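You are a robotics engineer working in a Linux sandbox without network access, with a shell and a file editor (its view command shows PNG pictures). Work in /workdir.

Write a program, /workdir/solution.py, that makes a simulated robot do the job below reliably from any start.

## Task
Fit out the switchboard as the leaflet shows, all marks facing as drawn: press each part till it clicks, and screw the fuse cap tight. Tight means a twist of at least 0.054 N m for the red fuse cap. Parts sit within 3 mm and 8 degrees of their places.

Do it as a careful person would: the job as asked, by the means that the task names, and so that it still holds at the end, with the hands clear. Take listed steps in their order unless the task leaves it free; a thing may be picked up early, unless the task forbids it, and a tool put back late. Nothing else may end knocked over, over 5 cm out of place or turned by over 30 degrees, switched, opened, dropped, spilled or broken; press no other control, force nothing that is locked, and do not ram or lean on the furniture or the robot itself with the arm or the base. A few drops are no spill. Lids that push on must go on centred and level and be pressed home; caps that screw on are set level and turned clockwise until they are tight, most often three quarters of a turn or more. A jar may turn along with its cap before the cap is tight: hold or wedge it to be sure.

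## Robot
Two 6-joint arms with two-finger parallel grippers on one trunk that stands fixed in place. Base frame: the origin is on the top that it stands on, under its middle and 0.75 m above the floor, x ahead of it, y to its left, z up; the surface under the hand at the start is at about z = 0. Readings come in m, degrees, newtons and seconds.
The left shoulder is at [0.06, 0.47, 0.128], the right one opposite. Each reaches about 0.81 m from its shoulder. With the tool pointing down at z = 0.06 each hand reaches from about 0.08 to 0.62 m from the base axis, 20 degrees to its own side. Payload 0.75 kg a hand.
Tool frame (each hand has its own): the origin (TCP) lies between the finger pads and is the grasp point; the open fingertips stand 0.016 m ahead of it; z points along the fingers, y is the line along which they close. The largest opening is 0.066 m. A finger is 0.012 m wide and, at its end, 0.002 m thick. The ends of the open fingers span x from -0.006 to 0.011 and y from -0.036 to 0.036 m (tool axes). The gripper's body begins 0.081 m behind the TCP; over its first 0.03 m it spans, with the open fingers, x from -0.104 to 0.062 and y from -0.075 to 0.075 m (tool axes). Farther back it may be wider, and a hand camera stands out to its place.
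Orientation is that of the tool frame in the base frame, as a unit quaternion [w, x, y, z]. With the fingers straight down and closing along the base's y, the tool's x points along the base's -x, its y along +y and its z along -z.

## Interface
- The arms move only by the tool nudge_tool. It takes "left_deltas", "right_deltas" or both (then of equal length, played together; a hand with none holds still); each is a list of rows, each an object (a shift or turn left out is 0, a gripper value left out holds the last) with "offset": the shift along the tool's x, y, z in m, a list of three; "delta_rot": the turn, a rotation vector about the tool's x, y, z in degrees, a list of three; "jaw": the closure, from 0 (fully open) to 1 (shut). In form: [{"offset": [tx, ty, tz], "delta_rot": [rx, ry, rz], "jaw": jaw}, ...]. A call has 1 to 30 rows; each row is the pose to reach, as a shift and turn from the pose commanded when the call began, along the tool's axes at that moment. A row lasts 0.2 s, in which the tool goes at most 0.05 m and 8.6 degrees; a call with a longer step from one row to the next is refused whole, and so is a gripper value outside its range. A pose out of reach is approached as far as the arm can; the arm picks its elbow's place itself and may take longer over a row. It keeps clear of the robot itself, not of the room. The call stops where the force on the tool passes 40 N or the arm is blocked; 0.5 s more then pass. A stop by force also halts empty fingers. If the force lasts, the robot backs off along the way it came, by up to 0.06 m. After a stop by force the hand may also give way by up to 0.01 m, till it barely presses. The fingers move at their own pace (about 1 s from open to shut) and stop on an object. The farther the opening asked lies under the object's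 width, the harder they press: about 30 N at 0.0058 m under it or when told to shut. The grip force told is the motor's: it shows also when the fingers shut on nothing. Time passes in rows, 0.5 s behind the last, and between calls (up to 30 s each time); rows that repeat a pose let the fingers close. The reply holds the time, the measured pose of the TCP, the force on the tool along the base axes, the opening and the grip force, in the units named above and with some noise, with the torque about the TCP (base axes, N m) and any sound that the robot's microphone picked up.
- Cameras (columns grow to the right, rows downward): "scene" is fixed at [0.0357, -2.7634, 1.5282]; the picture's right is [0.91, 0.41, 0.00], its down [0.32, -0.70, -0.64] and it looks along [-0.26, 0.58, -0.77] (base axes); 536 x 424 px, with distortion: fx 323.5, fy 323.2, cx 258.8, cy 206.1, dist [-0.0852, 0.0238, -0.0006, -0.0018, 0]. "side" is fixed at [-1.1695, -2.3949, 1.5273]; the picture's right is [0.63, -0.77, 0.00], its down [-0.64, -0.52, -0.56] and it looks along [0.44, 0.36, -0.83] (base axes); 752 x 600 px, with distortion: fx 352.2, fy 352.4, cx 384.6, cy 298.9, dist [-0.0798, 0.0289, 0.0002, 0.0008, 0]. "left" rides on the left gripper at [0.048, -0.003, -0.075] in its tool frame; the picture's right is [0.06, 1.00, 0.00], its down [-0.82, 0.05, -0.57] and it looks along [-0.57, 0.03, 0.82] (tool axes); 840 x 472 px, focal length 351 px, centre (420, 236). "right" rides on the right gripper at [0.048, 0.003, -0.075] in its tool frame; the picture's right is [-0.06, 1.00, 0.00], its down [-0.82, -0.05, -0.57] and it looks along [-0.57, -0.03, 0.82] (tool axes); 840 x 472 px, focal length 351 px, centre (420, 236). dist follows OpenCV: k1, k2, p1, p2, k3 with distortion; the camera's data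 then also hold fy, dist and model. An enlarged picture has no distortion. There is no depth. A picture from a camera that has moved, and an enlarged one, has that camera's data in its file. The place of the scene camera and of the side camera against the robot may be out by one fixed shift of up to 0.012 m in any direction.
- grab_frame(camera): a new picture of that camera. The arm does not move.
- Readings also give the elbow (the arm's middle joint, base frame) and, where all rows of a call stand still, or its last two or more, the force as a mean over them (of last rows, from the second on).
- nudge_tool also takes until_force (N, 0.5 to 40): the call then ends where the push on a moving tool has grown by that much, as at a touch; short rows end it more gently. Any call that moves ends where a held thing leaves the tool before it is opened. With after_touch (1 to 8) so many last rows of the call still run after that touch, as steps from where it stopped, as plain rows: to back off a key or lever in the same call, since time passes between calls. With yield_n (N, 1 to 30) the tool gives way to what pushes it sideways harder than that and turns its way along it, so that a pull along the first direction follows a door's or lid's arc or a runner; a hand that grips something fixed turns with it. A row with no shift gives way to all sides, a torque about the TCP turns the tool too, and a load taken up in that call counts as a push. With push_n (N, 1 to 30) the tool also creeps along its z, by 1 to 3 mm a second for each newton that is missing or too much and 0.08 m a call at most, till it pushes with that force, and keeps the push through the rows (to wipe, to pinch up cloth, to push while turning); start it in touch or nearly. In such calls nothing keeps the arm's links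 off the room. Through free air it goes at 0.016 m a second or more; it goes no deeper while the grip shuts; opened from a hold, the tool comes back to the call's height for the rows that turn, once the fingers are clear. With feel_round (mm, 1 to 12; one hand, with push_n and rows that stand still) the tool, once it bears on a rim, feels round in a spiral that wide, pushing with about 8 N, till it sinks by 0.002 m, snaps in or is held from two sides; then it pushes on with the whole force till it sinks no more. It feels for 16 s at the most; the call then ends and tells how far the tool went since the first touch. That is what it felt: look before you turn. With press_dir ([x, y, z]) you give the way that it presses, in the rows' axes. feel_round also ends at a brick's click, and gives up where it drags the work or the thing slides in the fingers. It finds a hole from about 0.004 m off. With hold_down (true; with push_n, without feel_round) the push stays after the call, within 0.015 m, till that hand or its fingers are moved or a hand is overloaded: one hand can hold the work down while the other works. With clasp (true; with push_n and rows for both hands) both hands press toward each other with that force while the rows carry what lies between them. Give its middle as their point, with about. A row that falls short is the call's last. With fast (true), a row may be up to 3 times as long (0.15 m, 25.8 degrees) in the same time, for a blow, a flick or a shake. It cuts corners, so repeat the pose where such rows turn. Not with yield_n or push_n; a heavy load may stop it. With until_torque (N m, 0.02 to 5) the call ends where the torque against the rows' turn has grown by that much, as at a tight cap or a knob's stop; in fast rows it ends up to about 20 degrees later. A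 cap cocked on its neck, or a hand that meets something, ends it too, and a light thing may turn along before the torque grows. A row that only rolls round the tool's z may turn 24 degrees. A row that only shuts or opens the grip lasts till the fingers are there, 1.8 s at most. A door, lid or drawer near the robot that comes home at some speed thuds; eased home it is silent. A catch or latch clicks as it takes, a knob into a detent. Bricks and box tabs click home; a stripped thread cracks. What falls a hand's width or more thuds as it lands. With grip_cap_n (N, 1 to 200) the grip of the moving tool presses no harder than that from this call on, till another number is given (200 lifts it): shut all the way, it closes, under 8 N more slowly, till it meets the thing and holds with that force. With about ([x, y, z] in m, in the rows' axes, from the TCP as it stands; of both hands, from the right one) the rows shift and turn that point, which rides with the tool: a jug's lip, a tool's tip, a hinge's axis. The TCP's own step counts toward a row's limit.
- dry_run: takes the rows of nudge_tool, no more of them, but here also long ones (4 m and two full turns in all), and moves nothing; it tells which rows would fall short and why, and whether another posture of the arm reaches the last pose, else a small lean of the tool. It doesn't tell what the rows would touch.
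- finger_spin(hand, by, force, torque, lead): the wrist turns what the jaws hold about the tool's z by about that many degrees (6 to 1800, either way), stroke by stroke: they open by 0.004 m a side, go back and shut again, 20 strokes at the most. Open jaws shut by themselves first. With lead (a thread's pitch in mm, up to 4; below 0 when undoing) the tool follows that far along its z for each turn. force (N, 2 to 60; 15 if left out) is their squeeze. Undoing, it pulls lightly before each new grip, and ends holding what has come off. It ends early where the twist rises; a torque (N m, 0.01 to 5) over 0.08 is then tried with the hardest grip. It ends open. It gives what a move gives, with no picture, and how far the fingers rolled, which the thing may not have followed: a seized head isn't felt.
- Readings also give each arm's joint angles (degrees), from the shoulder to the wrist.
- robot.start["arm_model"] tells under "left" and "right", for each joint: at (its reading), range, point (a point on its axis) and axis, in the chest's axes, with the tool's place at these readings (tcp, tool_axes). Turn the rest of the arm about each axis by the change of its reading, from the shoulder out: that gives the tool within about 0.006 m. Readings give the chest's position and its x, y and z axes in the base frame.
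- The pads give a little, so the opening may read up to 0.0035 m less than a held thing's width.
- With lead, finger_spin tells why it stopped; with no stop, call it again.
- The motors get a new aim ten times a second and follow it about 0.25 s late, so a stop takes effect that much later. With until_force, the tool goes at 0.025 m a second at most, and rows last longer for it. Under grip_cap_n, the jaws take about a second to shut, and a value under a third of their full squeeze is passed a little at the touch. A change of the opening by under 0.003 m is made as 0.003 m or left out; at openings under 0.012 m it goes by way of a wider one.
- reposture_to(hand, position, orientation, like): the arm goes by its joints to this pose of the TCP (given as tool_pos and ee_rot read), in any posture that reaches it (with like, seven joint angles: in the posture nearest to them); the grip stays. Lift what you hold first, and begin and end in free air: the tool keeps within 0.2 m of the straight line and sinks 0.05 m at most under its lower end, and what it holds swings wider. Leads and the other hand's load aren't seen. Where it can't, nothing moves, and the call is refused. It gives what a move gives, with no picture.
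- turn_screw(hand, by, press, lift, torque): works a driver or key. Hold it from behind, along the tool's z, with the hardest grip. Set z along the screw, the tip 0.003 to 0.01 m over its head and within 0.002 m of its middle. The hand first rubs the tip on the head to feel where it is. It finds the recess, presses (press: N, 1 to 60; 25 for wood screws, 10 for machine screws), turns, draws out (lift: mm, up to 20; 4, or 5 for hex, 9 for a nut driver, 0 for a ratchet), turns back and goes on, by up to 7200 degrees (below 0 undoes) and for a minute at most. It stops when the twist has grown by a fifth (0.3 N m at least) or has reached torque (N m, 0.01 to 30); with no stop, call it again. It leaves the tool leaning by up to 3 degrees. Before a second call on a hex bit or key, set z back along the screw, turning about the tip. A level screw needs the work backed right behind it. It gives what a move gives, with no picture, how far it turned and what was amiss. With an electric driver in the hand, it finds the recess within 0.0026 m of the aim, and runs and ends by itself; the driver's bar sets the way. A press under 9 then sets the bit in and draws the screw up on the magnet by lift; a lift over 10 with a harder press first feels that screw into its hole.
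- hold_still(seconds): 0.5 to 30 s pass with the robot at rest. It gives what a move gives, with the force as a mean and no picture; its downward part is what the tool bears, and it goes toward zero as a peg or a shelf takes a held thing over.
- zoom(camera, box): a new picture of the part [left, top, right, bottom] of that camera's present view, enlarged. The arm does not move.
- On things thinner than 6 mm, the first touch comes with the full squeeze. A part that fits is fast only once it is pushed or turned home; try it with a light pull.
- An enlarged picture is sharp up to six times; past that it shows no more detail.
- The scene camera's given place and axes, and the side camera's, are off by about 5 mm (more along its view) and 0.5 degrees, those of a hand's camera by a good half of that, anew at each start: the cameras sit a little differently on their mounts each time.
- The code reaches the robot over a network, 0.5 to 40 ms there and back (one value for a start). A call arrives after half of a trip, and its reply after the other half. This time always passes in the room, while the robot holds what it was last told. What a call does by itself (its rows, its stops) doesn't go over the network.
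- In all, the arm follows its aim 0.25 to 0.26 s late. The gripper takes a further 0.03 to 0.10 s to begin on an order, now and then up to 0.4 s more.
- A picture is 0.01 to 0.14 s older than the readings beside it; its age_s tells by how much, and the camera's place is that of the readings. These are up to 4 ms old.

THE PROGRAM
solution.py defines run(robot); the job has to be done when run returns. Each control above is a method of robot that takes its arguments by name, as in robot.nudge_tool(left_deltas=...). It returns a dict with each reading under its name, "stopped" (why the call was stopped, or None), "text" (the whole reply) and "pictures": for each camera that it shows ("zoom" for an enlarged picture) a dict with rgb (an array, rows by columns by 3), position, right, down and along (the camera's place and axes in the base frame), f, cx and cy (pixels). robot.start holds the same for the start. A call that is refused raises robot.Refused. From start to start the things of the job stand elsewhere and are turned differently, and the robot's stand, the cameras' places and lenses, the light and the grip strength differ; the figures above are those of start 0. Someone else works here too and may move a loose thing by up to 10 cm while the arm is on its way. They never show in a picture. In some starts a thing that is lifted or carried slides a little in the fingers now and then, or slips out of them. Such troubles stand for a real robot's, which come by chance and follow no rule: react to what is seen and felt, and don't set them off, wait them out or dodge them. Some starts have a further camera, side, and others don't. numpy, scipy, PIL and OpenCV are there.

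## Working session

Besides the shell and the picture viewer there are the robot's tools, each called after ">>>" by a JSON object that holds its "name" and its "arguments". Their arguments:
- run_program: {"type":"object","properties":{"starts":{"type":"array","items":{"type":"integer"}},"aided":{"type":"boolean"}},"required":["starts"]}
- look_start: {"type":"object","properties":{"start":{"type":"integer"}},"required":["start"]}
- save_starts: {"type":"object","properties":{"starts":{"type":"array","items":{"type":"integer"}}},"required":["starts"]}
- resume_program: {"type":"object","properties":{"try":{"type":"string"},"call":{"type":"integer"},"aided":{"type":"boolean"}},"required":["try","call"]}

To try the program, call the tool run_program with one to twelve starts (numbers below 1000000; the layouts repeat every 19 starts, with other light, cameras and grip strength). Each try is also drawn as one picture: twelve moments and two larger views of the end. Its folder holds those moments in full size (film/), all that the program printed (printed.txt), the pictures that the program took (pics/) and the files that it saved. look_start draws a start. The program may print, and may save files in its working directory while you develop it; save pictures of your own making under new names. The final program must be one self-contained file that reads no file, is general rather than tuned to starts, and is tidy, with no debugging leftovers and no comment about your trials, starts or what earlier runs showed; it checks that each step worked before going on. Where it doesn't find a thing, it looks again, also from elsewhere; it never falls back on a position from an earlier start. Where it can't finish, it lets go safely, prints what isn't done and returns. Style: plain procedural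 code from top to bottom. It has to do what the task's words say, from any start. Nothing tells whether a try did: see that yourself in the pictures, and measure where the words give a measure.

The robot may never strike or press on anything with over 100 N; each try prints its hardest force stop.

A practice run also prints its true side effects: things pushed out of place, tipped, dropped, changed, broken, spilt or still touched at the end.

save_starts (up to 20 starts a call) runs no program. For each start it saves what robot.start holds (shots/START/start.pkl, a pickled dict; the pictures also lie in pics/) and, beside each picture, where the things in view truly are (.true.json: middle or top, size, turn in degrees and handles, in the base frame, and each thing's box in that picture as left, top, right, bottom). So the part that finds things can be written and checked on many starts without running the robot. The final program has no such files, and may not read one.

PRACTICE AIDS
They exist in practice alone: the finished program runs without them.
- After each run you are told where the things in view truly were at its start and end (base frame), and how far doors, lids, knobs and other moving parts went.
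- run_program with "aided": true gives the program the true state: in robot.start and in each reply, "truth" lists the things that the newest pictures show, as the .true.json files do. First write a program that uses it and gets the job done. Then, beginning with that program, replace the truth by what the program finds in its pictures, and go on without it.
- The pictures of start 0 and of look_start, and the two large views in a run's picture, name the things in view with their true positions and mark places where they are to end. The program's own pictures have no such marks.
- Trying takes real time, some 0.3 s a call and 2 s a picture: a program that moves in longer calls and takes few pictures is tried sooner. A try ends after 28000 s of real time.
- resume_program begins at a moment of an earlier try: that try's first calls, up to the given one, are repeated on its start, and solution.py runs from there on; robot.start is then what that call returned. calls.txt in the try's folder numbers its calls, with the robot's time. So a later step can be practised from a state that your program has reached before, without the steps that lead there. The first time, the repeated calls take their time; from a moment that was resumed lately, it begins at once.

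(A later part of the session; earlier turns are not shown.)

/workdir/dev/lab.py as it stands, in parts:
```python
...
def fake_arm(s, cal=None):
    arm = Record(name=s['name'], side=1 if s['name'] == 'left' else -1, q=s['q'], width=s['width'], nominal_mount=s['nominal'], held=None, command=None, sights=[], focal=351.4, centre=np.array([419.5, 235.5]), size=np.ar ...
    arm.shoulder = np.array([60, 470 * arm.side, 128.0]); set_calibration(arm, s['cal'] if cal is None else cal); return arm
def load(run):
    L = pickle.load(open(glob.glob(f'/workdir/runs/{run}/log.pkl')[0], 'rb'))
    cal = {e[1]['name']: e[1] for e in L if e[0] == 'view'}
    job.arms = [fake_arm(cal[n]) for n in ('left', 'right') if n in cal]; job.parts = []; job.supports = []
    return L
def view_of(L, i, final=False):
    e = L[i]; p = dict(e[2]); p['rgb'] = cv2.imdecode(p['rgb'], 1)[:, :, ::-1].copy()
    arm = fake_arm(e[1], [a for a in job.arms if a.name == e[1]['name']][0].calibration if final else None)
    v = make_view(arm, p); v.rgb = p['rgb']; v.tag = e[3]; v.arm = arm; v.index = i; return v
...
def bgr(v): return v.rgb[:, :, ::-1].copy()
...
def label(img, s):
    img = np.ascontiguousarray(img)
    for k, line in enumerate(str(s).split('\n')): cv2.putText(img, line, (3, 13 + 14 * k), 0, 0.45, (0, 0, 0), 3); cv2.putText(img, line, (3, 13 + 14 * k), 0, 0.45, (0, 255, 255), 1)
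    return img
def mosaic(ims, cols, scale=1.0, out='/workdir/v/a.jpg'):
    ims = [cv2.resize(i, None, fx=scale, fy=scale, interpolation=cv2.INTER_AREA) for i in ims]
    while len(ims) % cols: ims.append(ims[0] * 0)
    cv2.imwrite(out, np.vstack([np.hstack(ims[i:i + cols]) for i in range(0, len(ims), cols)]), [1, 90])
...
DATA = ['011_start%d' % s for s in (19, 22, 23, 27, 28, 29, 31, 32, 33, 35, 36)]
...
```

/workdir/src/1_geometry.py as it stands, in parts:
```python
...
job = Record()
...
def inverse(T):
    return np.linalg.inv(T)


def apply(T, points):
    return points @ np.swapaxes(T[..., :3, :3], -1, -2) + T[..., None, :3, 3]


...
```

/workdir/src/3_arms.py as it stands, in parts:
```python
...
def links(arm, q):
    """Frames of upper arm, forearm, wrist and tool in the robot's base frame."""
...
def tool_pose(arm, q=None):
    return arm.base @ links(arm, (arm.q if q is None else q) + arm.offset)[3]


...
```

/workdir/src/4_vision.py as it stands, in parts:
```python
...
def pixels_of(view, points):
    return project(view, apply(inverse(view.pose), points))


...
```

View /workdir/v/a.jpg

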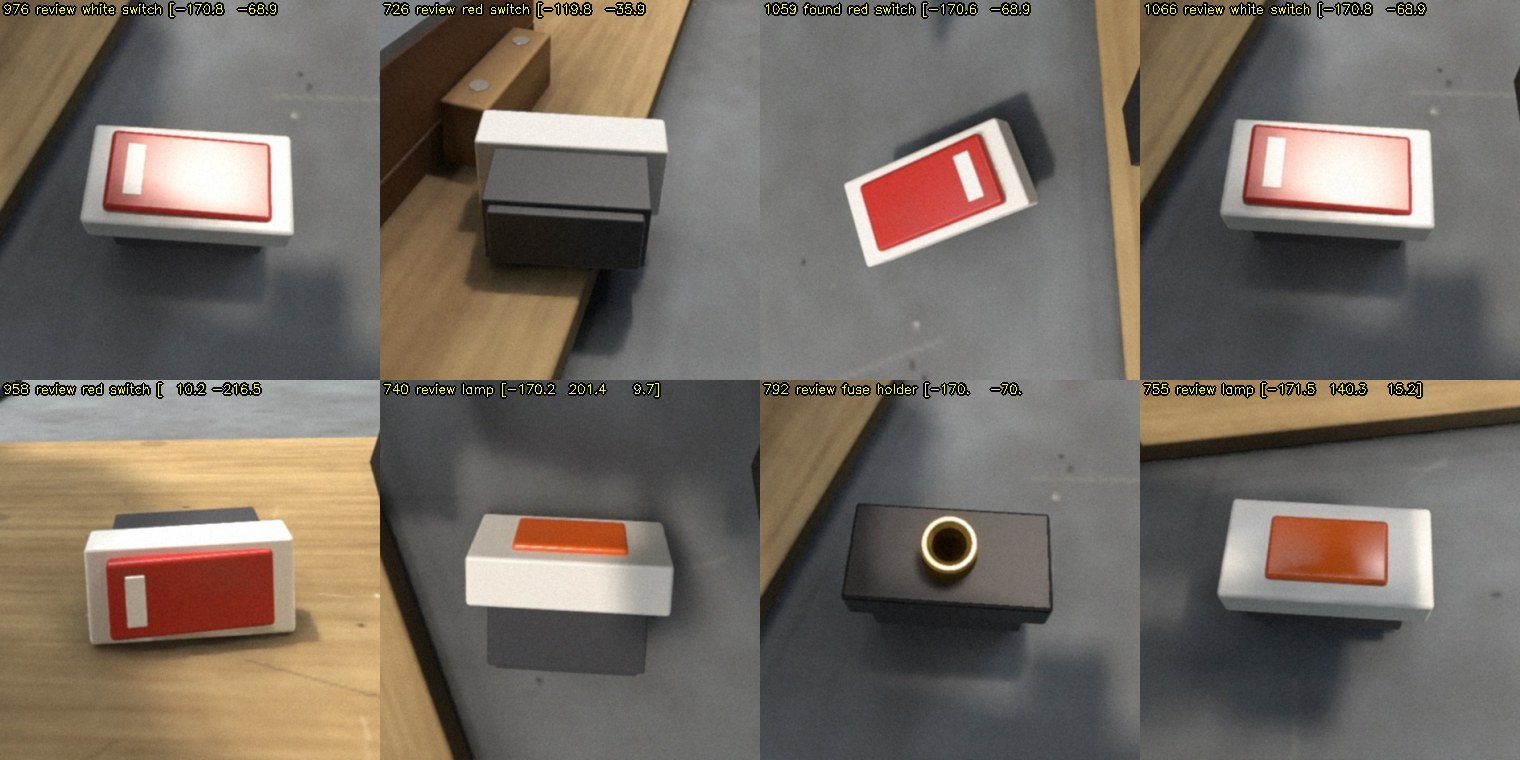

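```bash
cd /workdir && python3 - <<'E'
import pickle,glob
for s in (49,42,38):
    L=pickle.load(open(f'runs/020_start{s}/log.pkl','rb'));n=0
    for e in L:
        if e[0] in('act','view'): n+=1
        if e[0]=='act' and n>900 and e[3].get('heard'): print(s,n,e[3]['heard'])
    print(set(str(e[3].get('heard')) for e in L if e[0]=='act'))
E
ls runs/020_start49 runs/020_start49/film; python3 dev/hist.py 020_start49 938 958 | cut -c1-230; nproc; free -g | head -2
```

```text
49 951 snap
{'snap', 'None'}
{'snap', 'None'}
38 948 snap
{'snap', 'None'}
runs/020_start49:
calls.txt
film
film.png
log.pkl
notes.txt
pics
printed.txt
solution.py
state_116.pkl
state_154.pkl
state_192.pkl
state_242.pkl
state_276.pkl
state_319.pkl
state_357.pkl
state_395.pkl
state_494.pkl
state_517.pkl
state_552.pkl
state_593.pkl
state_631.pkl
state_673.pkl
state_719.pkl
state_768.pkl
state_795.pkl
state_825.pkl
state_844.pkl
state_921.pkl

runs/020_start49/film:
00_0s.png
01_56s.png
02_113s.png
03_170s.png
04_271s.png
05_438s.png
06_674s.png
07_885s.png
08_1094s.png
09_1282s.png
10_1578s.png
11_1855s.png
938 1823.8 nudge l 3 at [ 40.1 -70.3  86.9] q [-54.  41.  53.  -0.  88.  21.] lag [-0.1 -0.2  0.1  0.   0.2 -0. ] F [ 3. -4.  1.] w 26.4  
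939 1824.9 nudge l 3 at [ 40.1 -70.2  86.3] q [-54.  41.  53.  -0.  88.  21.] lag [-0.1 -0.3  0.1  0.   0.3  0. ] F [ 4. -5. -1.] w 26.4  
940 1826.7 nudge l 6 at [ 40.3 -69.9  82.7] q [-54.  40.  54.  -0.  87.  21.] lag [0.  0.3 0.1 0.  0.  0. ] F [ 4. -5.  6.] w 26.4  
941 1829.6 nudge l 12 at [ 41.1 -73.4  78.8] q [-54.  39.  57.  -0.  83.  21.] lag [ 0.1  1.7 -3.2  0.1  4.3  0.1] F [-2.  2. 20.] w 26.4 {'push_n': 20, 'press_dir': [-0.021800801465102115, 0.00024744262729683135, 0.99976230366403
942 1830.9 nudge l 12 at [ 41.2 -74.3  72.9] q [-54.  39.  58.  -0.  81.  21.] lag [ 0.2  1.5 -3.8  0.1  5.3  0.1] F [1. 0. 2.] w 25.1 {'push_n': 28, 'press_dir': [0.01781368013229078, -0.013068883507971682, 0.9997559087517307]} s
943 1831.8 nudge l 1 at [ 43.9 -72.7  72.8] q [-54.  39.  58.  -0.  81.  21.] lag [-0.1  1.5 -3.8  0.   5.4  0.1] F [ 0.  0. -0.] w 35.9  
944 1833.2 nudge l 4 at [ 40.9 -71.7 107.8] q [-54.  39.  51.  -0.  89.  21.] lag [-0.2  1.7 -6.1  0.   6.2 -0.2] F [-1.  1. -2.] w 35.9  
945 1833.9 repos l 0 at [ 41.3 -72.8 107.9] q [-54.  39.  51.  -0.  89.  21.] lag [ 0.  -0.1  0.1  0.   0.2  0. ] F [ 4. -5.  1.] w 35.9 {'like': [53.9, 39.4, 0.0, 51.1, 0.3, 89.4, -21.2]} 
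946 1835.4 nudge l 5 at [ 41.3 -74.2 115.6] q [-54.  39.  51.  -1.  89.  21.] lag [-0.1 -0.5  0.4  0.2 -0.1  0. ] F [ 2. -2. -0.] w 35.9  
947 1836.9 nudge l 5 at [ 37.8 -68.5 107.4] q [-54.  38.  53.  -1.  89.  23.] lag [ 0.2  0.  -0.7 -0.1  0.4  0.4] F [-1.  0. -1.] w 14.1  
948 1838.0 nudge l 3 at [ 39.9 -69.3 112.5] q [-54.  38.  52.  -1.  89.  24.] lag [ 0.   0.1  0.   0.1  0.1 -0.1] F [ 2. -1.  1.] w 14.1  
949 1839.2 nudge l 3 at [ 39.9 -68.1 111.6] q [-54.  38.  52.  -1.  90.  23.] lag [ 0.1  0.1  0.  -0.1 -0.1 -0. ] F [-2.  2. -1.] w 14.1  
950 1841.5 nudge l 9 at [ 40.6 -69.8  95. ] q [-54.  38.  55.  -1.  86.  23.] lag [-0.   0.3  0.2  0.   0.1 -0.1] F [ 3. -4.  1.] w 14.1  
951 1845.0 nudge l 15 at [ 41.2 -70.4  88.9] q [-54.  37.  60.  -1.  81.  23.] lag [-0.   2.  -4.2  0.   5.  -0.1] F [-5.  8. 32.] w 14.8 {'push_n': 30, 'press_dir': [0.009989361865923963, -0.0029993653149947806, 0.999945606749296
952 1846.3 nudge l 4 at [ 39.2 -67.8  88.9] q [-54.  38.  58.  -1.  84.  23.] lag [ 0.   0.8 -8.6  0.1  8.6 -0.2] F [-4.  7. -1.] w 14.1  
953 1847.0 repos l 0 at [ 39.4 -68.   88.8] q [-54.  38.  58.  -1.  84.  23.] lag [ 0.  -0.1  0.2 -0.1 -0.1  0. ] F [ 4. -5.  3.] w 14.1 {'like': [53.6, 37.8, 0.0, 57.6, 0.8, 83.8, -23.4]} 
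954 1848.9 nudge l 7 at [ 39.  -67.9 125. ] q [-54.  38.  50.  -1.  92.  23.] lag [-0.   0.3 -0.2  0.1 -0.1 -0. ] F [-0.  1. -1.] w 14.1  
955 1853.1 nudge l 18 at [-13.  360.8 323.8] q [ -0. -25.  95.   0.  95.  -0.] lag [ 0.1  0.2  0.  -0.  -0.   0.1] F [-1. -0. -2.] w 65.7  
956 1854.6 nudge r 5 at [ -13.5 -585.8  321.1] q [ -0. -25.  95.   0.  95.  -0.] lag [ 0.3 -0.1 -0.  -0.3 -0.3  0.3] F [-0. -1.  1.] w 65.7  
2
               total        used        free      shared  buff/cache   available
Mem:               3           0           3           0           0           3
```

```bash
cd /workdir && python3 dev/show.py 020_start49 1049 1051 full && cp v/a.jpg v/b.jpg && python3 dev/show.py 020_start42 1053 1055 full && python3 - <<'E'
import cv2,numpy as np
cv2.imwrite('/workdir/v/a.jpg',np.vstack([cv2.imread('/workdir/v/b.jpg'),cv2.imread('/workdir/v/a.jpg')]))
E
```

```text
(no output)
```

View /workdir/v/a.jpg

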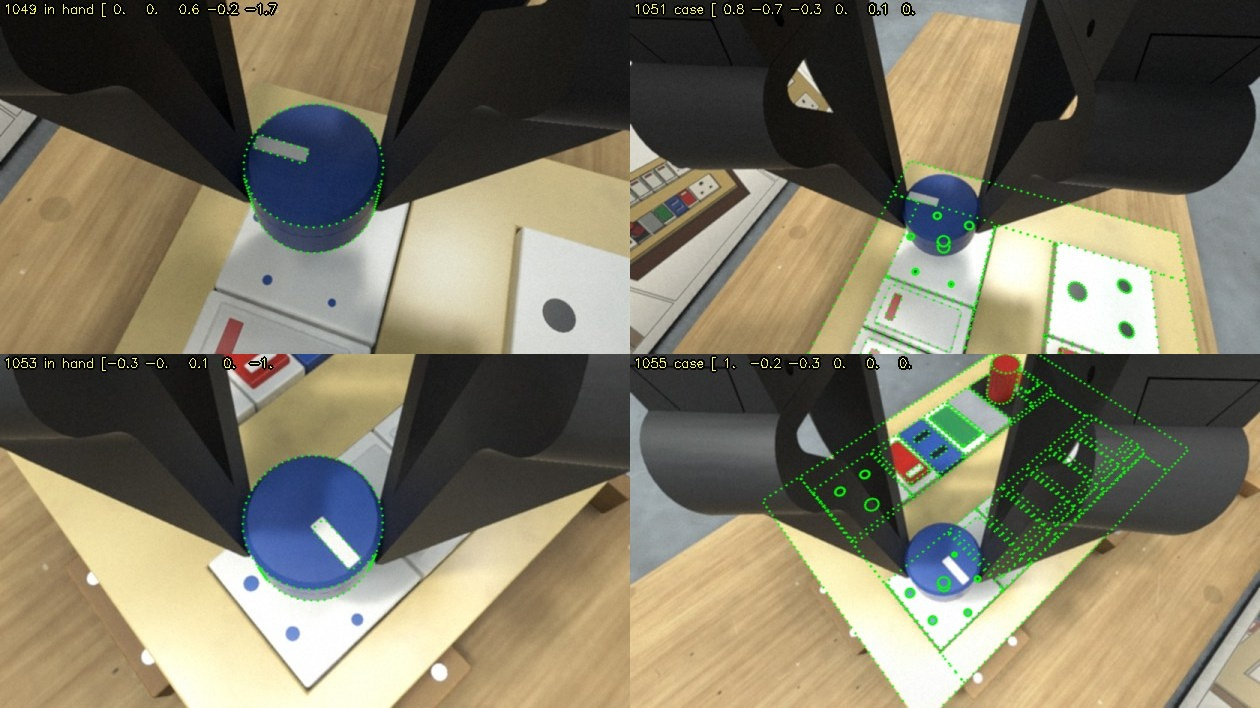

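```bash
cd /workdir && python3 dev/hist.py 020_start38 611 621 | cut -c1-200; awk '$1>=609 && $1<=622' runs/020_start38/notes.txt | cut -c1-170; echo; python3 dev/hist.py 020_start49 686 699 | cut -c1-200;  awk '$1>=686 && $1<=700' runs/020_start49/notes.txt | cut -c1-170; echo; python3 dev/hist.py 020_start49 397 404 | cut -c1-200;  awk '$1>=395 && $1<=404' runs/020_start49/notes.txt | cut -c1-170
```

```text
611 1149.5 nudge r 30 at [-186.6 -311.    61.3] q [ 97.  -4. 139. -30.  74.   7.] lag [ 0.6 -0.4  0.8 -0.5 -0.4  0. ] F [-1.  5. -1.] w 65.7  
612 1150.8 nudge r 6 at [-178.4 -351.3   50.4] q [100.  -7. 148. -33.  73.  -6.] lag [ 0.4  0.3  0.7 -0.3 -0.  -0.8] F [-0.  3. -2.] w 65.7  
613 view 
614 1153.6 nudge r 6 at [-178.4 -351.3   50.4] q [100.  -7. 148. -33.  73.  -6.] lag [-1.7  2.3  3.5 -3.3 -4.5  1.8] F [1. 1. 2.] w 51.9  
615 1154.9 nudge r 9 at [-177.3 -353.5   47.5] q [100.  -7. 149. -33.  72.  -7.] lag [-5.4  5.3  5.8 -7.8 -9.4  4.3] F [-1.  0.  1.] w 51.9  
616 1155.7 nudge r 1 at [-177.2 -353.6   47.4] q [100.  -7. 149. -33.  72.  -7.] lag [-5.3  5.3  5.7 -7.7 -9.4  4.3] F [-1.  0.  2.] w 51.9  
617 1157.2 nudge r 5 at [-200.7 -342.7   77.7] q [105.  -9. 143. -29.  81.  -8.] lag [-3.5  2.5  6.  -4.8 -8.8  2. ] F [ 1. -0. -4.] w 51.9  
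618 1162.3 nudge r 23 at [-107.2 -398.7  214.9] q [ 20. -24. 116.   6. 101.  24.] lag [-3.4  3.3  2.4 -1.9 -6.  -5.2] F [-2.  1. -1.] w 65.7  
619 1163.7 nudge r 4 at [-108.8 -399.2  243.5] q [ 20. -24. 110.   6. 107.  25.] lag [-3.2  2.4  2.8 -2.  -6.1 -5.3] F [-1. -1. -2.] w 65.7  
620 1164.4 repos r 0 at [-108.8 -399.5  243.6] q [ 20. -24. 110.   6. 107.  25.] lag [-0.   0.1 -0.   0.1  0.  -0.1] F [-0.  0. -1.] w 65.7 {'like': [19.9, -23.6, 0.0, 110.2, 6.4, 106.7, 25.0]} 
621 1165.9 nudge r 5 at [-107.4 -398.7  244. ] q [ 20. -24. 110.   6. 106.  25.] lag [ 0.   0.1 -0.3 -0.   0.3  0. ] F [1. 1. 0.] w 65.7  
610 1142 checkpoint ==== bell push
610 1142 plan bell push right 45.00 52.00 False
613 1151 review bell push [-145.1 -377.3   18.4] t98 d0.5 0.79 [133] #699
615 1155 at grasp [-26.1  17.9  30.6] [-1.1  0.5  1.4]
615 1155    !! grasp failed
617 1157 search near [-145.1 -377.3   18.4]
618 1162    !! travel fell short [ 3.4 -3.3 -2.4  1.9  6.   5.2]

686 1362.6 nudge r 8 at [-213.5  124.7   29.6] q [ 93.  59.  42. -40.  48.  63.] lag [ 0.1  0.6 -0.3  0.1  0.  -0.1] F [ 1. -5. -0.] w 43.9  
687 1363.8 nudge r 3 at [-213.3  124.7   29. ] q [ 93.  60.  42. -40.  48.  63.] lag [ 0.2  0.6 -0.  -0.2 -0.2  0.1] F [ 1. -3.  1.] w 43.9  
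688 1364.5 nudge r 3 at [-213.4  124.8   29. ] q [ 93.  60.  41. -40.  48.  63.] lag [ 0.2  0.6  0.1 -0.3 -0.3  0.2] F [ 1. -2.  1.] w 43.9  
689 1365.2 nudge r 3 at [-213.6  124.6   28.5] q [ 93.  60.  42. -40.  48.  63.] lag [ 0.2  0.8 -0.  -0.3 -0.3  0.1] F [ 0. -2.  0.] w 43.9  
690 1365.9 nudge r 3 at [-213.6  124.6   28.4] q [ 93.  60.  42. -40.  48.  63.] lag [ 0.2  0.9 -0.  -0.3 -0.4  0.1] F [-0. -1.  1.] w 43.9  
691 1366.6 nudge r 3 at [-213.6  124.6   28.4] q [ 93.  60.  42. -40.  48.  63.] lag [ 0.3  1.  -0.  -0.3 -0.4  0.1] F [ 1. -4.  2.] w 43.9  
692 1367.3 nudge r 3 at [-213.6  124.6   28.3] q [ 93.  60.  42. -40.  48.  63.] lag [ 0.3  1.1 -0.1 -0.4 -0.5  0.1] F [ 1. -4.  2.] w 43.9  
693 1368.0 nudge r 3 at [-213.6  124.6   28.3] q [ 93.  60.  42. -40.  48.  63.] lag [ 0.3  1.2 -0.1 -0.4 -0.5  0.1] F [-1. -3.  1.] w 43.9  
694 1368.9 nudge r 1 at [-214.2  126.    28.8] q [ 93.  60.  42. -40.  47.  63.] lag [ 0.3  1.3 -0.2 -0.3  0.  -0. ] F [0. 5. 1.] w 58.7  
695 1369.8 nudge r 7 at [-210.5  118.1   34.9] q [ 93.  57.  45. -41.  47.  65.] lag [ 2.6 -6.9  8.8 -1.8  0.2  3.4] F [-1. 13. -2.] w 58.7  
696 1376.4 nudge r 28 at [   4.7 -568.5  296.4] q [  3. -23.  98.   0.  90.   3.] lag [-3.3 -2.1 -3.4 -0.2  5.  -3.2] F [-2.  0. -1.] w 58.7  
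697 1377.7 nudge r 4 at [   3.  -568.5  324.9] q [  3. -22.  92.   0.  95.   3.] lag [-3.6 -1.2 -4.6 -0.1  5.4 -3.6] F [-2.  1. -4.] w 58.7  
698 1378.4 repos r 0 at [   3.2 -568.5  325.2] q [  3. -22.  92.   0.  95.   3.] lag [ 0.  -0.1  0.1 -0.  -0.   0. ] F [0. 0. 1.] w 58.7 {'like': [3.3, -21.6, 0.0, 91.7, 0.2, 95.4, 3.2]} 
699 1379.9 nudge r 5 at [   5.2 -569.1  324.9] q [  3. -21.  91.   0.  96.   3.] lag [ 0.1 -0.2 -0.1 -0.  -0.1  0.1] F [-0. -1. -4.] w 58.7  
686 1363    !! nudge_tool None ['the right forearm leant on something, up to 6 N']
693 1368 set down [ 1.3 -0.1  4. ] [-0.6 -3.4  0.8] 43.90
695 1370    !! nudge_tool None ['the right forearm leant on something, up to 11 N']
695 1370 plan charging port left 45.00 59.00 True
696 1376    !! nudge_tool None ['the right forearm leant on something, up to 4 N']
696 1376    !! travel fell short [ 3.3  2.   3.4  0.2 -5.   3.2]

397 view 
398 784.1 nudge r 6 at [  31.2 -501.5   50.6] q [-13.  16. 117.  44.  78.  37.] lag [-0.2 -0.  -0.   0.   0.1  0. ] F [ 2.  0. -1.] w 65.7  
399 785.9 nudge r 6 at [  27.2 -488.8   37.4] q [-11.  17. 119.  46.  74.  36.] lag [ 0.  -0.1  0.2  0.1 -0.1 -0. ] F [ 2. -1. -1.] w 49.8  
400 787.8 nudge r 7 at [  21.3 -471.2   21. ] q [ -8.  18. 122.  48.  70.  35.] lag [ 0.   0.1  0.1  0.2  0.1 -0.1] F [ 2. -1. -0.] w 49.8  
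401 789.2 nudge r 1 at [  21.3 -471.2   21. ] q [ -8.  18. 122.  48.  70.  35.] lag [ 0.   0.1  0.1  0.2  0.1 -0.1] F [-1. -1. -0.] w 40.1  
402 790.1 nudge r 1 at [  21.3 -471.3   21.1] q [ -8.  18. 122.  48.  70.  35.] lag [ 0.   0.   0.2  0.2 -0.1 -0. ] F [-0.  1.  0.] w 50.2  
403 792.0 nudge r 7 at [  31.3 -501.    51.4] q [-13.  16. 117.  44.  78.  37.] lag [-0.3  0.1  0.1  0.1  0.  -0.1] F [ 2.  0. -0.] w 50.2  
404 796.0 nudge l 17 at [-11.9 360.1 322.4] q [ -0. -25.  95.   0.  95.   0.] lag [ 0.3 -0.  -0.1 -0.   0.2 -0.1] F [ 1. -0.  0.] w 52.8  
395 773 checkpoint ==== white switch
395 773 plan white switch right 36.00 50.00 False
397 779 review white switch [  20.9 -470.6   13.1] t180 d1.4 0.58 [0] #444
400 788 at grasp [ 0.4 -0.6  0.2] [ 2.1 -1.  -0.2]
401 789 gripped 40.10 32.60
401 789    !! grasp failed
403 792 search near [  20.9 -470.6   13.1]
```

```bash
cd /workdir && python3 - <<'E'
import cv2,numpy as np,glob
print(glob.glob('runs/020_start49/film/*')[0], cv2.imread('runs/020_start49/film/09_1282s.png').shape)
a=cv2.imread('runs/020_start49/film/09_1282s.png');b=cv2.imread('runs/020_start49/film/11_1855s.png')
cv2.imwrite('v/a.jpg',np.hstack([cv2.resize(a,(760,int(760*a.shape[0]/a.shape[1]))),cv2.resize(b,(760,int(760*a.shape[0]/a.shape[1])))]))
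E
```

```text
runs/020_start49/film/10_1578s.png (400, 640, 3)
```

View /workdir/v/a.jpg

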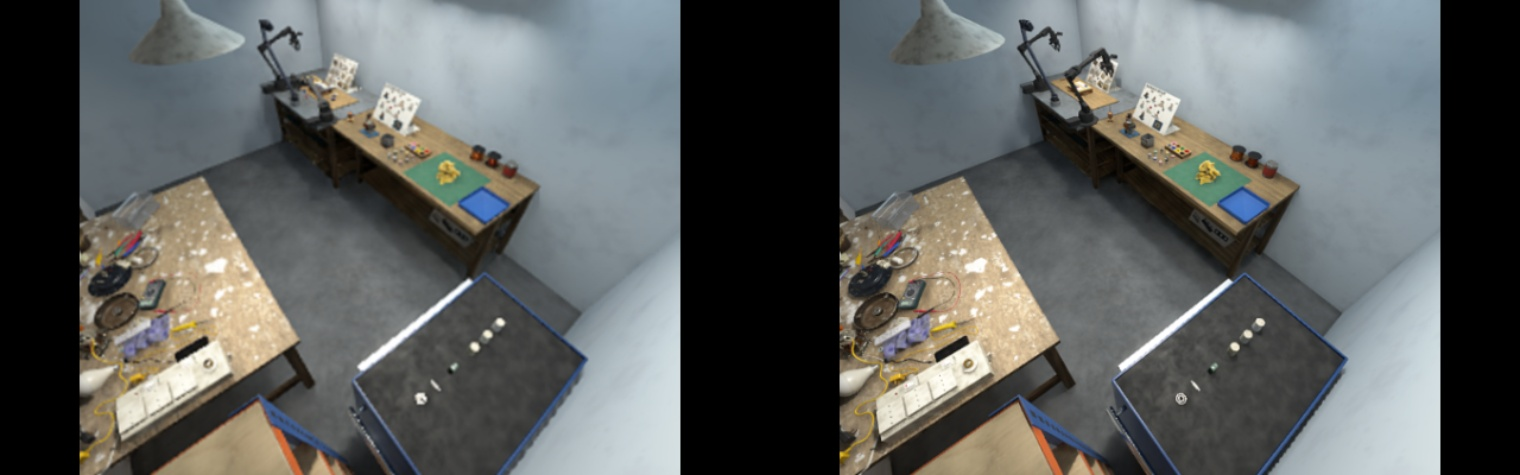

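```bash
cd /workdir && cat > dev/t29.py <<'E'
exec(open('/workdir/dev/lab.py').read())
L=load('020_start49')
arm=job.arms[1]
for q in ([93,60,42,-40,48,63],[93,57,45,-41,47,65]):
    fr=links(arm,np.array(q,float)+arm.offset)
    print([f[:3,3] for f in fr],[(arm.base@f)[:3,3] for f in fr])
print(arm.base[:3,3])
# pictures that show the base origin
o=arm.base[:3,3]+[0,0,40];ims=[]
for i,e in enumerate(L):
    if e[0]=='view' and e[2]['f']<400:
        v=view_of(L,i);s=apply(inverse(v.pose),o[None])[0];u=pixels_of(v,o[None])[0]
        if s[2]>50 and 40<u[0]<800 and 30<u[1]<440:
            im=bgr(v)
            for z in (0,130):
                P=arm.base[:3,3]+np.array([[-60,-60,z],[60,-60,z],[60,60,z],[-60,60,z]])
                cv2.polylines(im,[pixels_of(v,P).astype(np.int32)],True,(0,255,0),1)
            ims.append(label(im,i))
print(len(ims));ims=ims[::max(1,len(ims)//5)][:5]+[label(bgr(view_of(L,444)),444)]
mosaic(ims,3,0.6)
E
python3 dev/t29.py;  awk '$1>=404 && $1<=425' runs/020_start49/notes.txt | cut -c1-170
```

```text
[array([  60., -470.,  128.]), array([  39.21, -181.09,  226.49]), array([ 18.12, 112.01, 166.11]), array([114.69, 224.8 ,  32.72])] [array([-270.92, -577.69,  127.14]), array([-291.2 , -288.56,  225.06]), array([-312.61,    4.41,  164.11]), array([-216.72,  116.88,   29.96])]
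[array([  60., -470.,  128.]), array([  39.61, -186.63,  241.51]), array([ 18.52, 106.48, 181.14]), array([115.13, 222.54,  50.62])] [array([-270.92, -577.69,  127.14]), array([-290.73, -294.06,  240.09]), array([-312.13,   -1.1 ,  179.15]), array([-216.19,  114.66,   47.86])]
[-331.58 -107.99   -1.65]
5
412 809 clue white switch [  24.4 -469.2   13.1] t180 d10.7 0.44 [0] #460
414 812 found white switch [  23.8 -469.4   13.6] t180 d17.1 0.50 [0] #463
414 812 plan white switch right 36.00 50.00 False
416 821 review white switch [  93.6 -472.5   13.9] t180 d1.1 0.72 [0] #466
419 826 at grasp [-0.4 -0.5 -0.5] [ 1.2  0.  -0.9]
420 828 gripped 34.80 33.00
424 838 in hand [-0.4  0.3  0.1  0.8 -0.7  0.1] 0.64 #475
425 841 set down [-0.7 -0.6  0.5] [ 0.3  0.  -0.1] 34.80
```

View /workdir/v/a.jpg

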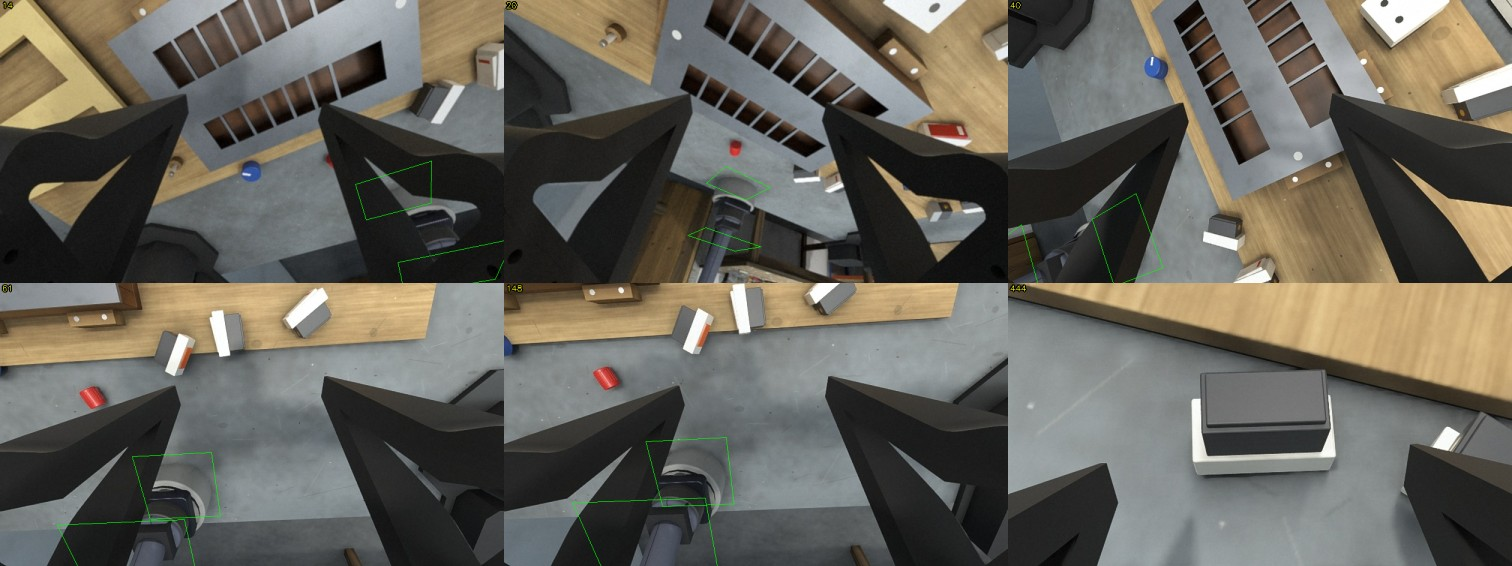

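```bash
cd /workdir && cat > dev/t30.py <<'E'
exec(open('/workdir/dev/lab.py').read())
ims=[]
for run in DATA+['020_start38','020_start42','020_start45','020_start49']:
    L=load(run);arm=job.arms[0]
    for i,e in enumerate(L):
        if e[0]=='view' and e[2]['f']<400:
            a=fake_arm(e[1],[a for a in job.arms if a.name==e[1]['name']][0].calibration)
            C=inverse(tool_pose(a)@a.mount);o=a.base[:3,3]+[0,0,200]
            s=apply(C,o[None])[0];u=s[:2]/s[2]*351+[420,236]
            if s[2]>50 and 0<u[0]<840 and 0<u[1]<472:
                v=view_of(L,i,True);im=bgr(v)
                for z in (0,100,200,300):
                    P=a.base[:3,3]+np.array([[-40,-40,z],[40,-40,z],[40,40,z],[-40,40,z]])
                    cv2.polylines(im,[pixels_of(v,P).astype(np.int32)],True,(0,255,0),1)
                ims.append((abs(u[1]-236),label(im,run+' %d'%i)))
    del L
print(len(ims));ims=[x[1] for x in sorted(ims,key=lambda x:x[0])][:4]
s=cv2.imread('start0/pics/000_side.png');t=cv2.imread('start0/pics/000_scene.png');print(s.shape)
mosaic(ims,2,0.85)
E
python3 dev/t30.py
```

```text
22
(600, 752, 3)
```

View /workdir/v/a.jpg

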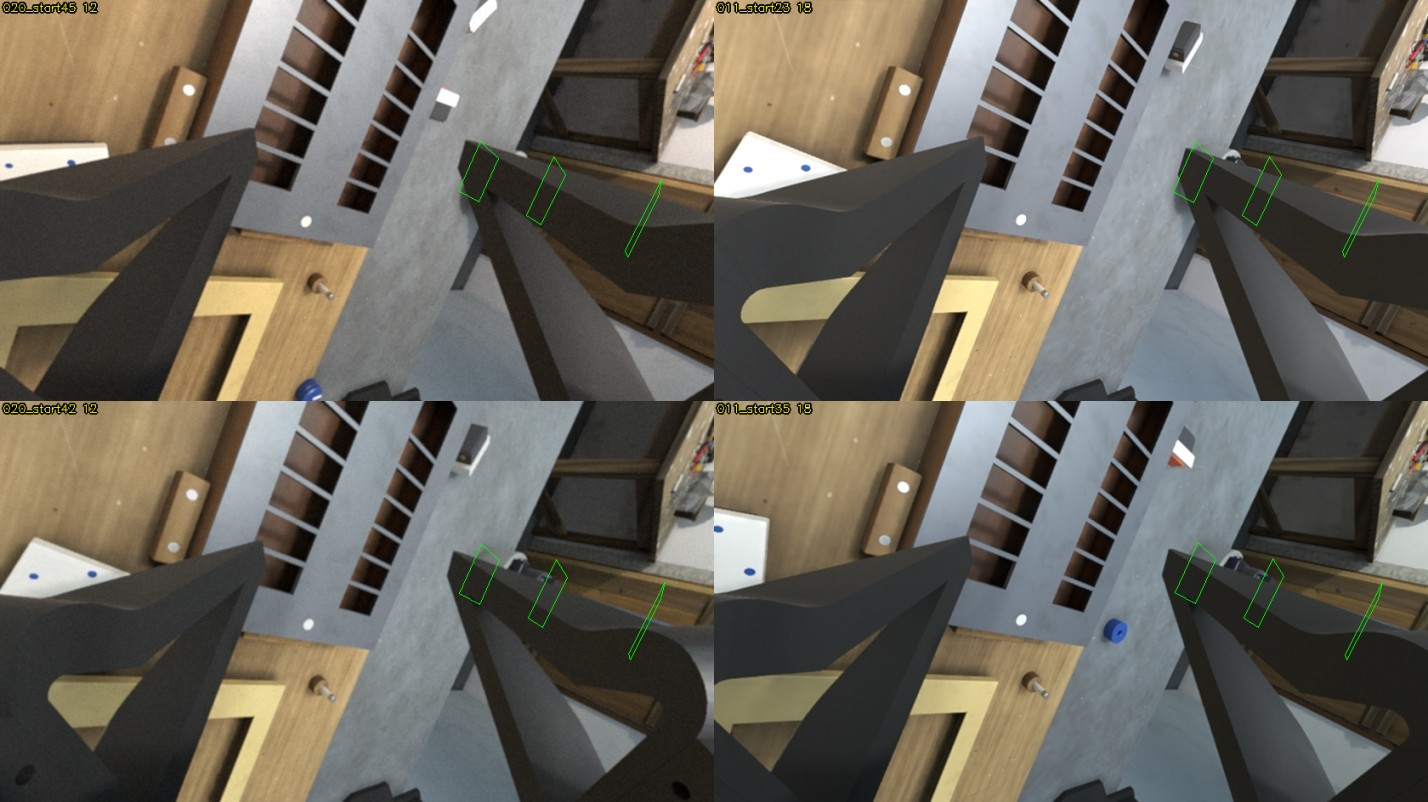

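```bash
cd /workdir && cat > dev/t31.py <<'E'
exec(open('/workdir/dev/lab.py').read())
import json
L=load('020_start49');v=view_of(L,20,True);im=bgr(v);a=v.arm
for z in (0,100,150,200):
    P=a.base[:3,3]+np.array([[-40,-40,z],[40,-40,z],[40,40,z],[-40,40,z]])
    cv2.polylines(im,[pixels_of(v,P).astype(np.int32)],True,(0,255,0),1)
A=cv2.resize(im[232:472,260:500],(600,600),interpolation=cv2.INTER_CUBIC)
out=[A]
for c in ('scene','side'):
    s=cv2.imread(f'shots/3/pics/000_{c}.png') if 0 else None
    st=pickle.load(open('shots/0/start.pkl','rb'))['pictures'][c]
    R=np.c_[st['right'],st['down'],st['along']];P=(np.array([[0,0,0],[0,0,.2],[0,0,.4]])-st['position'])@R;u=P[:,:2]/P[:,2:]*st['f']+[st['cx'],st['cy']]
    x,y=u[1].astype(int);im=st['rgb'][:,:,::-1];y=max(y,50)
    out.append(cv2.resize(im[y-50:y+60,x-45:x+45],(491,600),interpolation=cv2.INTER_CUBIC))
cv2.imwrite('v/a.jpg',np.hstack(out))
E
python3 dev/t31.py
```

```text
(no output)
```

View /workdir/v/a.jpg

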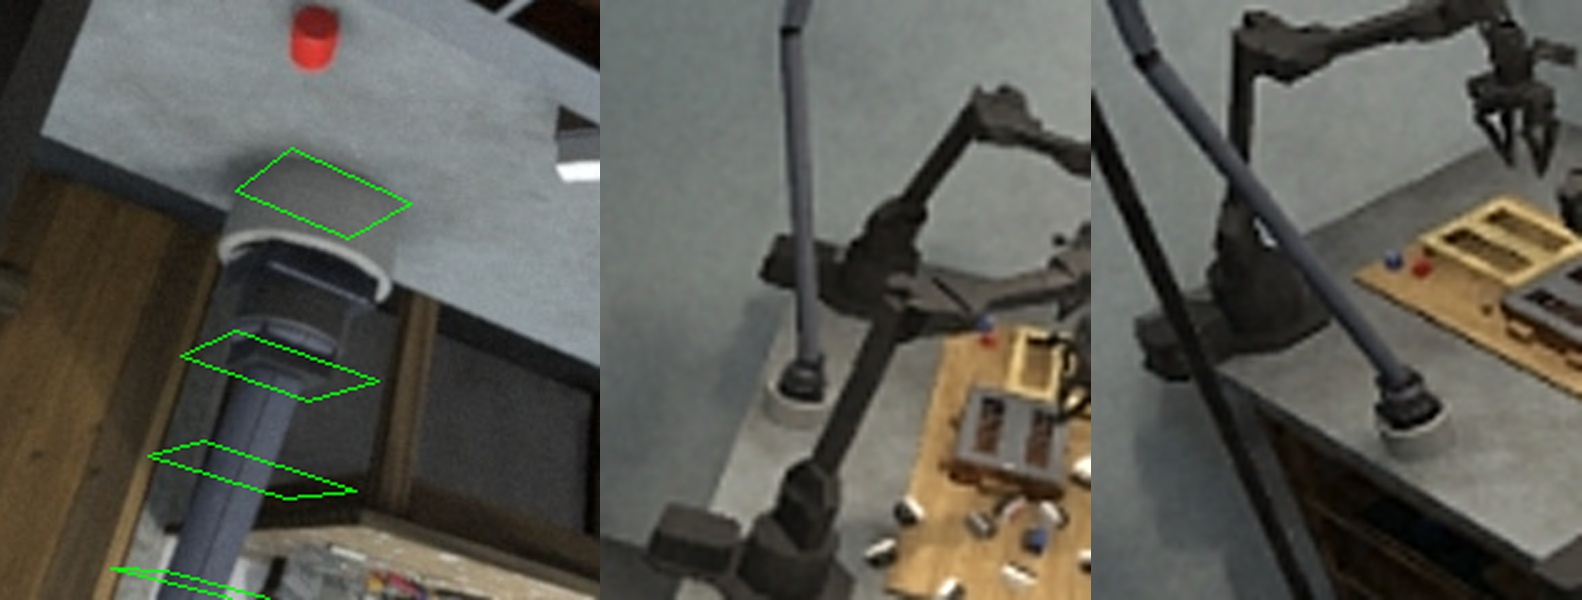

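```bash
cd /workdir && cat > dev/t32.py <<'E'
import pickle,cv2,numpy as np,glob
def proj(st,P):
    R=np.c_[st['right'],st['down'],st['along']];P=(np.array(P)-st['position'])@R
    K=np.array([[st['f'],0,st['cx']],[0,st.get('fy',st['f']),st['cy']],[0,0,1]])
    return cv2.projectPoints(P,np.zeros(3),np.zeros(3),K,np.array(st.get('dist',[0]*5),float))[0][:,0]
rows=[]
for c in ('scene','side'):
  out=[]
  for s in (0,3,7,11,1002,1005,1,2,4,5,6):
    S=pickle.load(open(f'shots/{s}/start.pkl','rb'))['pictures']
    if c not in S or len(out)>=4: continue
    st=S[c];u=proj(st,[[0,0,z] for z in np.arange(0,1,.1)])
    x,y=u[4].astype(int);im=cv2.copyMakeBorder(st['rgb'][:,:,::-1],100,100,100,100,0)
    k=3;im=cv2.resize(im[y+100-80:y+100+60,x+100-55:x+100+75],None,fx=k,fy=k,interpolation=cv2.INTER_CUBIC)
    for p in u: cv2.circle(im,(int((p[0]-x+55)*k),int((p[1]-y+80)*k)),2,(0,255,0),-1)
    cv2.putText(im,str(s),(5,20),0,.6,(0,255,255),2);out.append(im)
  rows.append(np.hstack(out))
cv2.imwrite('v/a.jpg',np.vstack(rows))
E
python3 dev/t32.py
```

```text
(no output)
```

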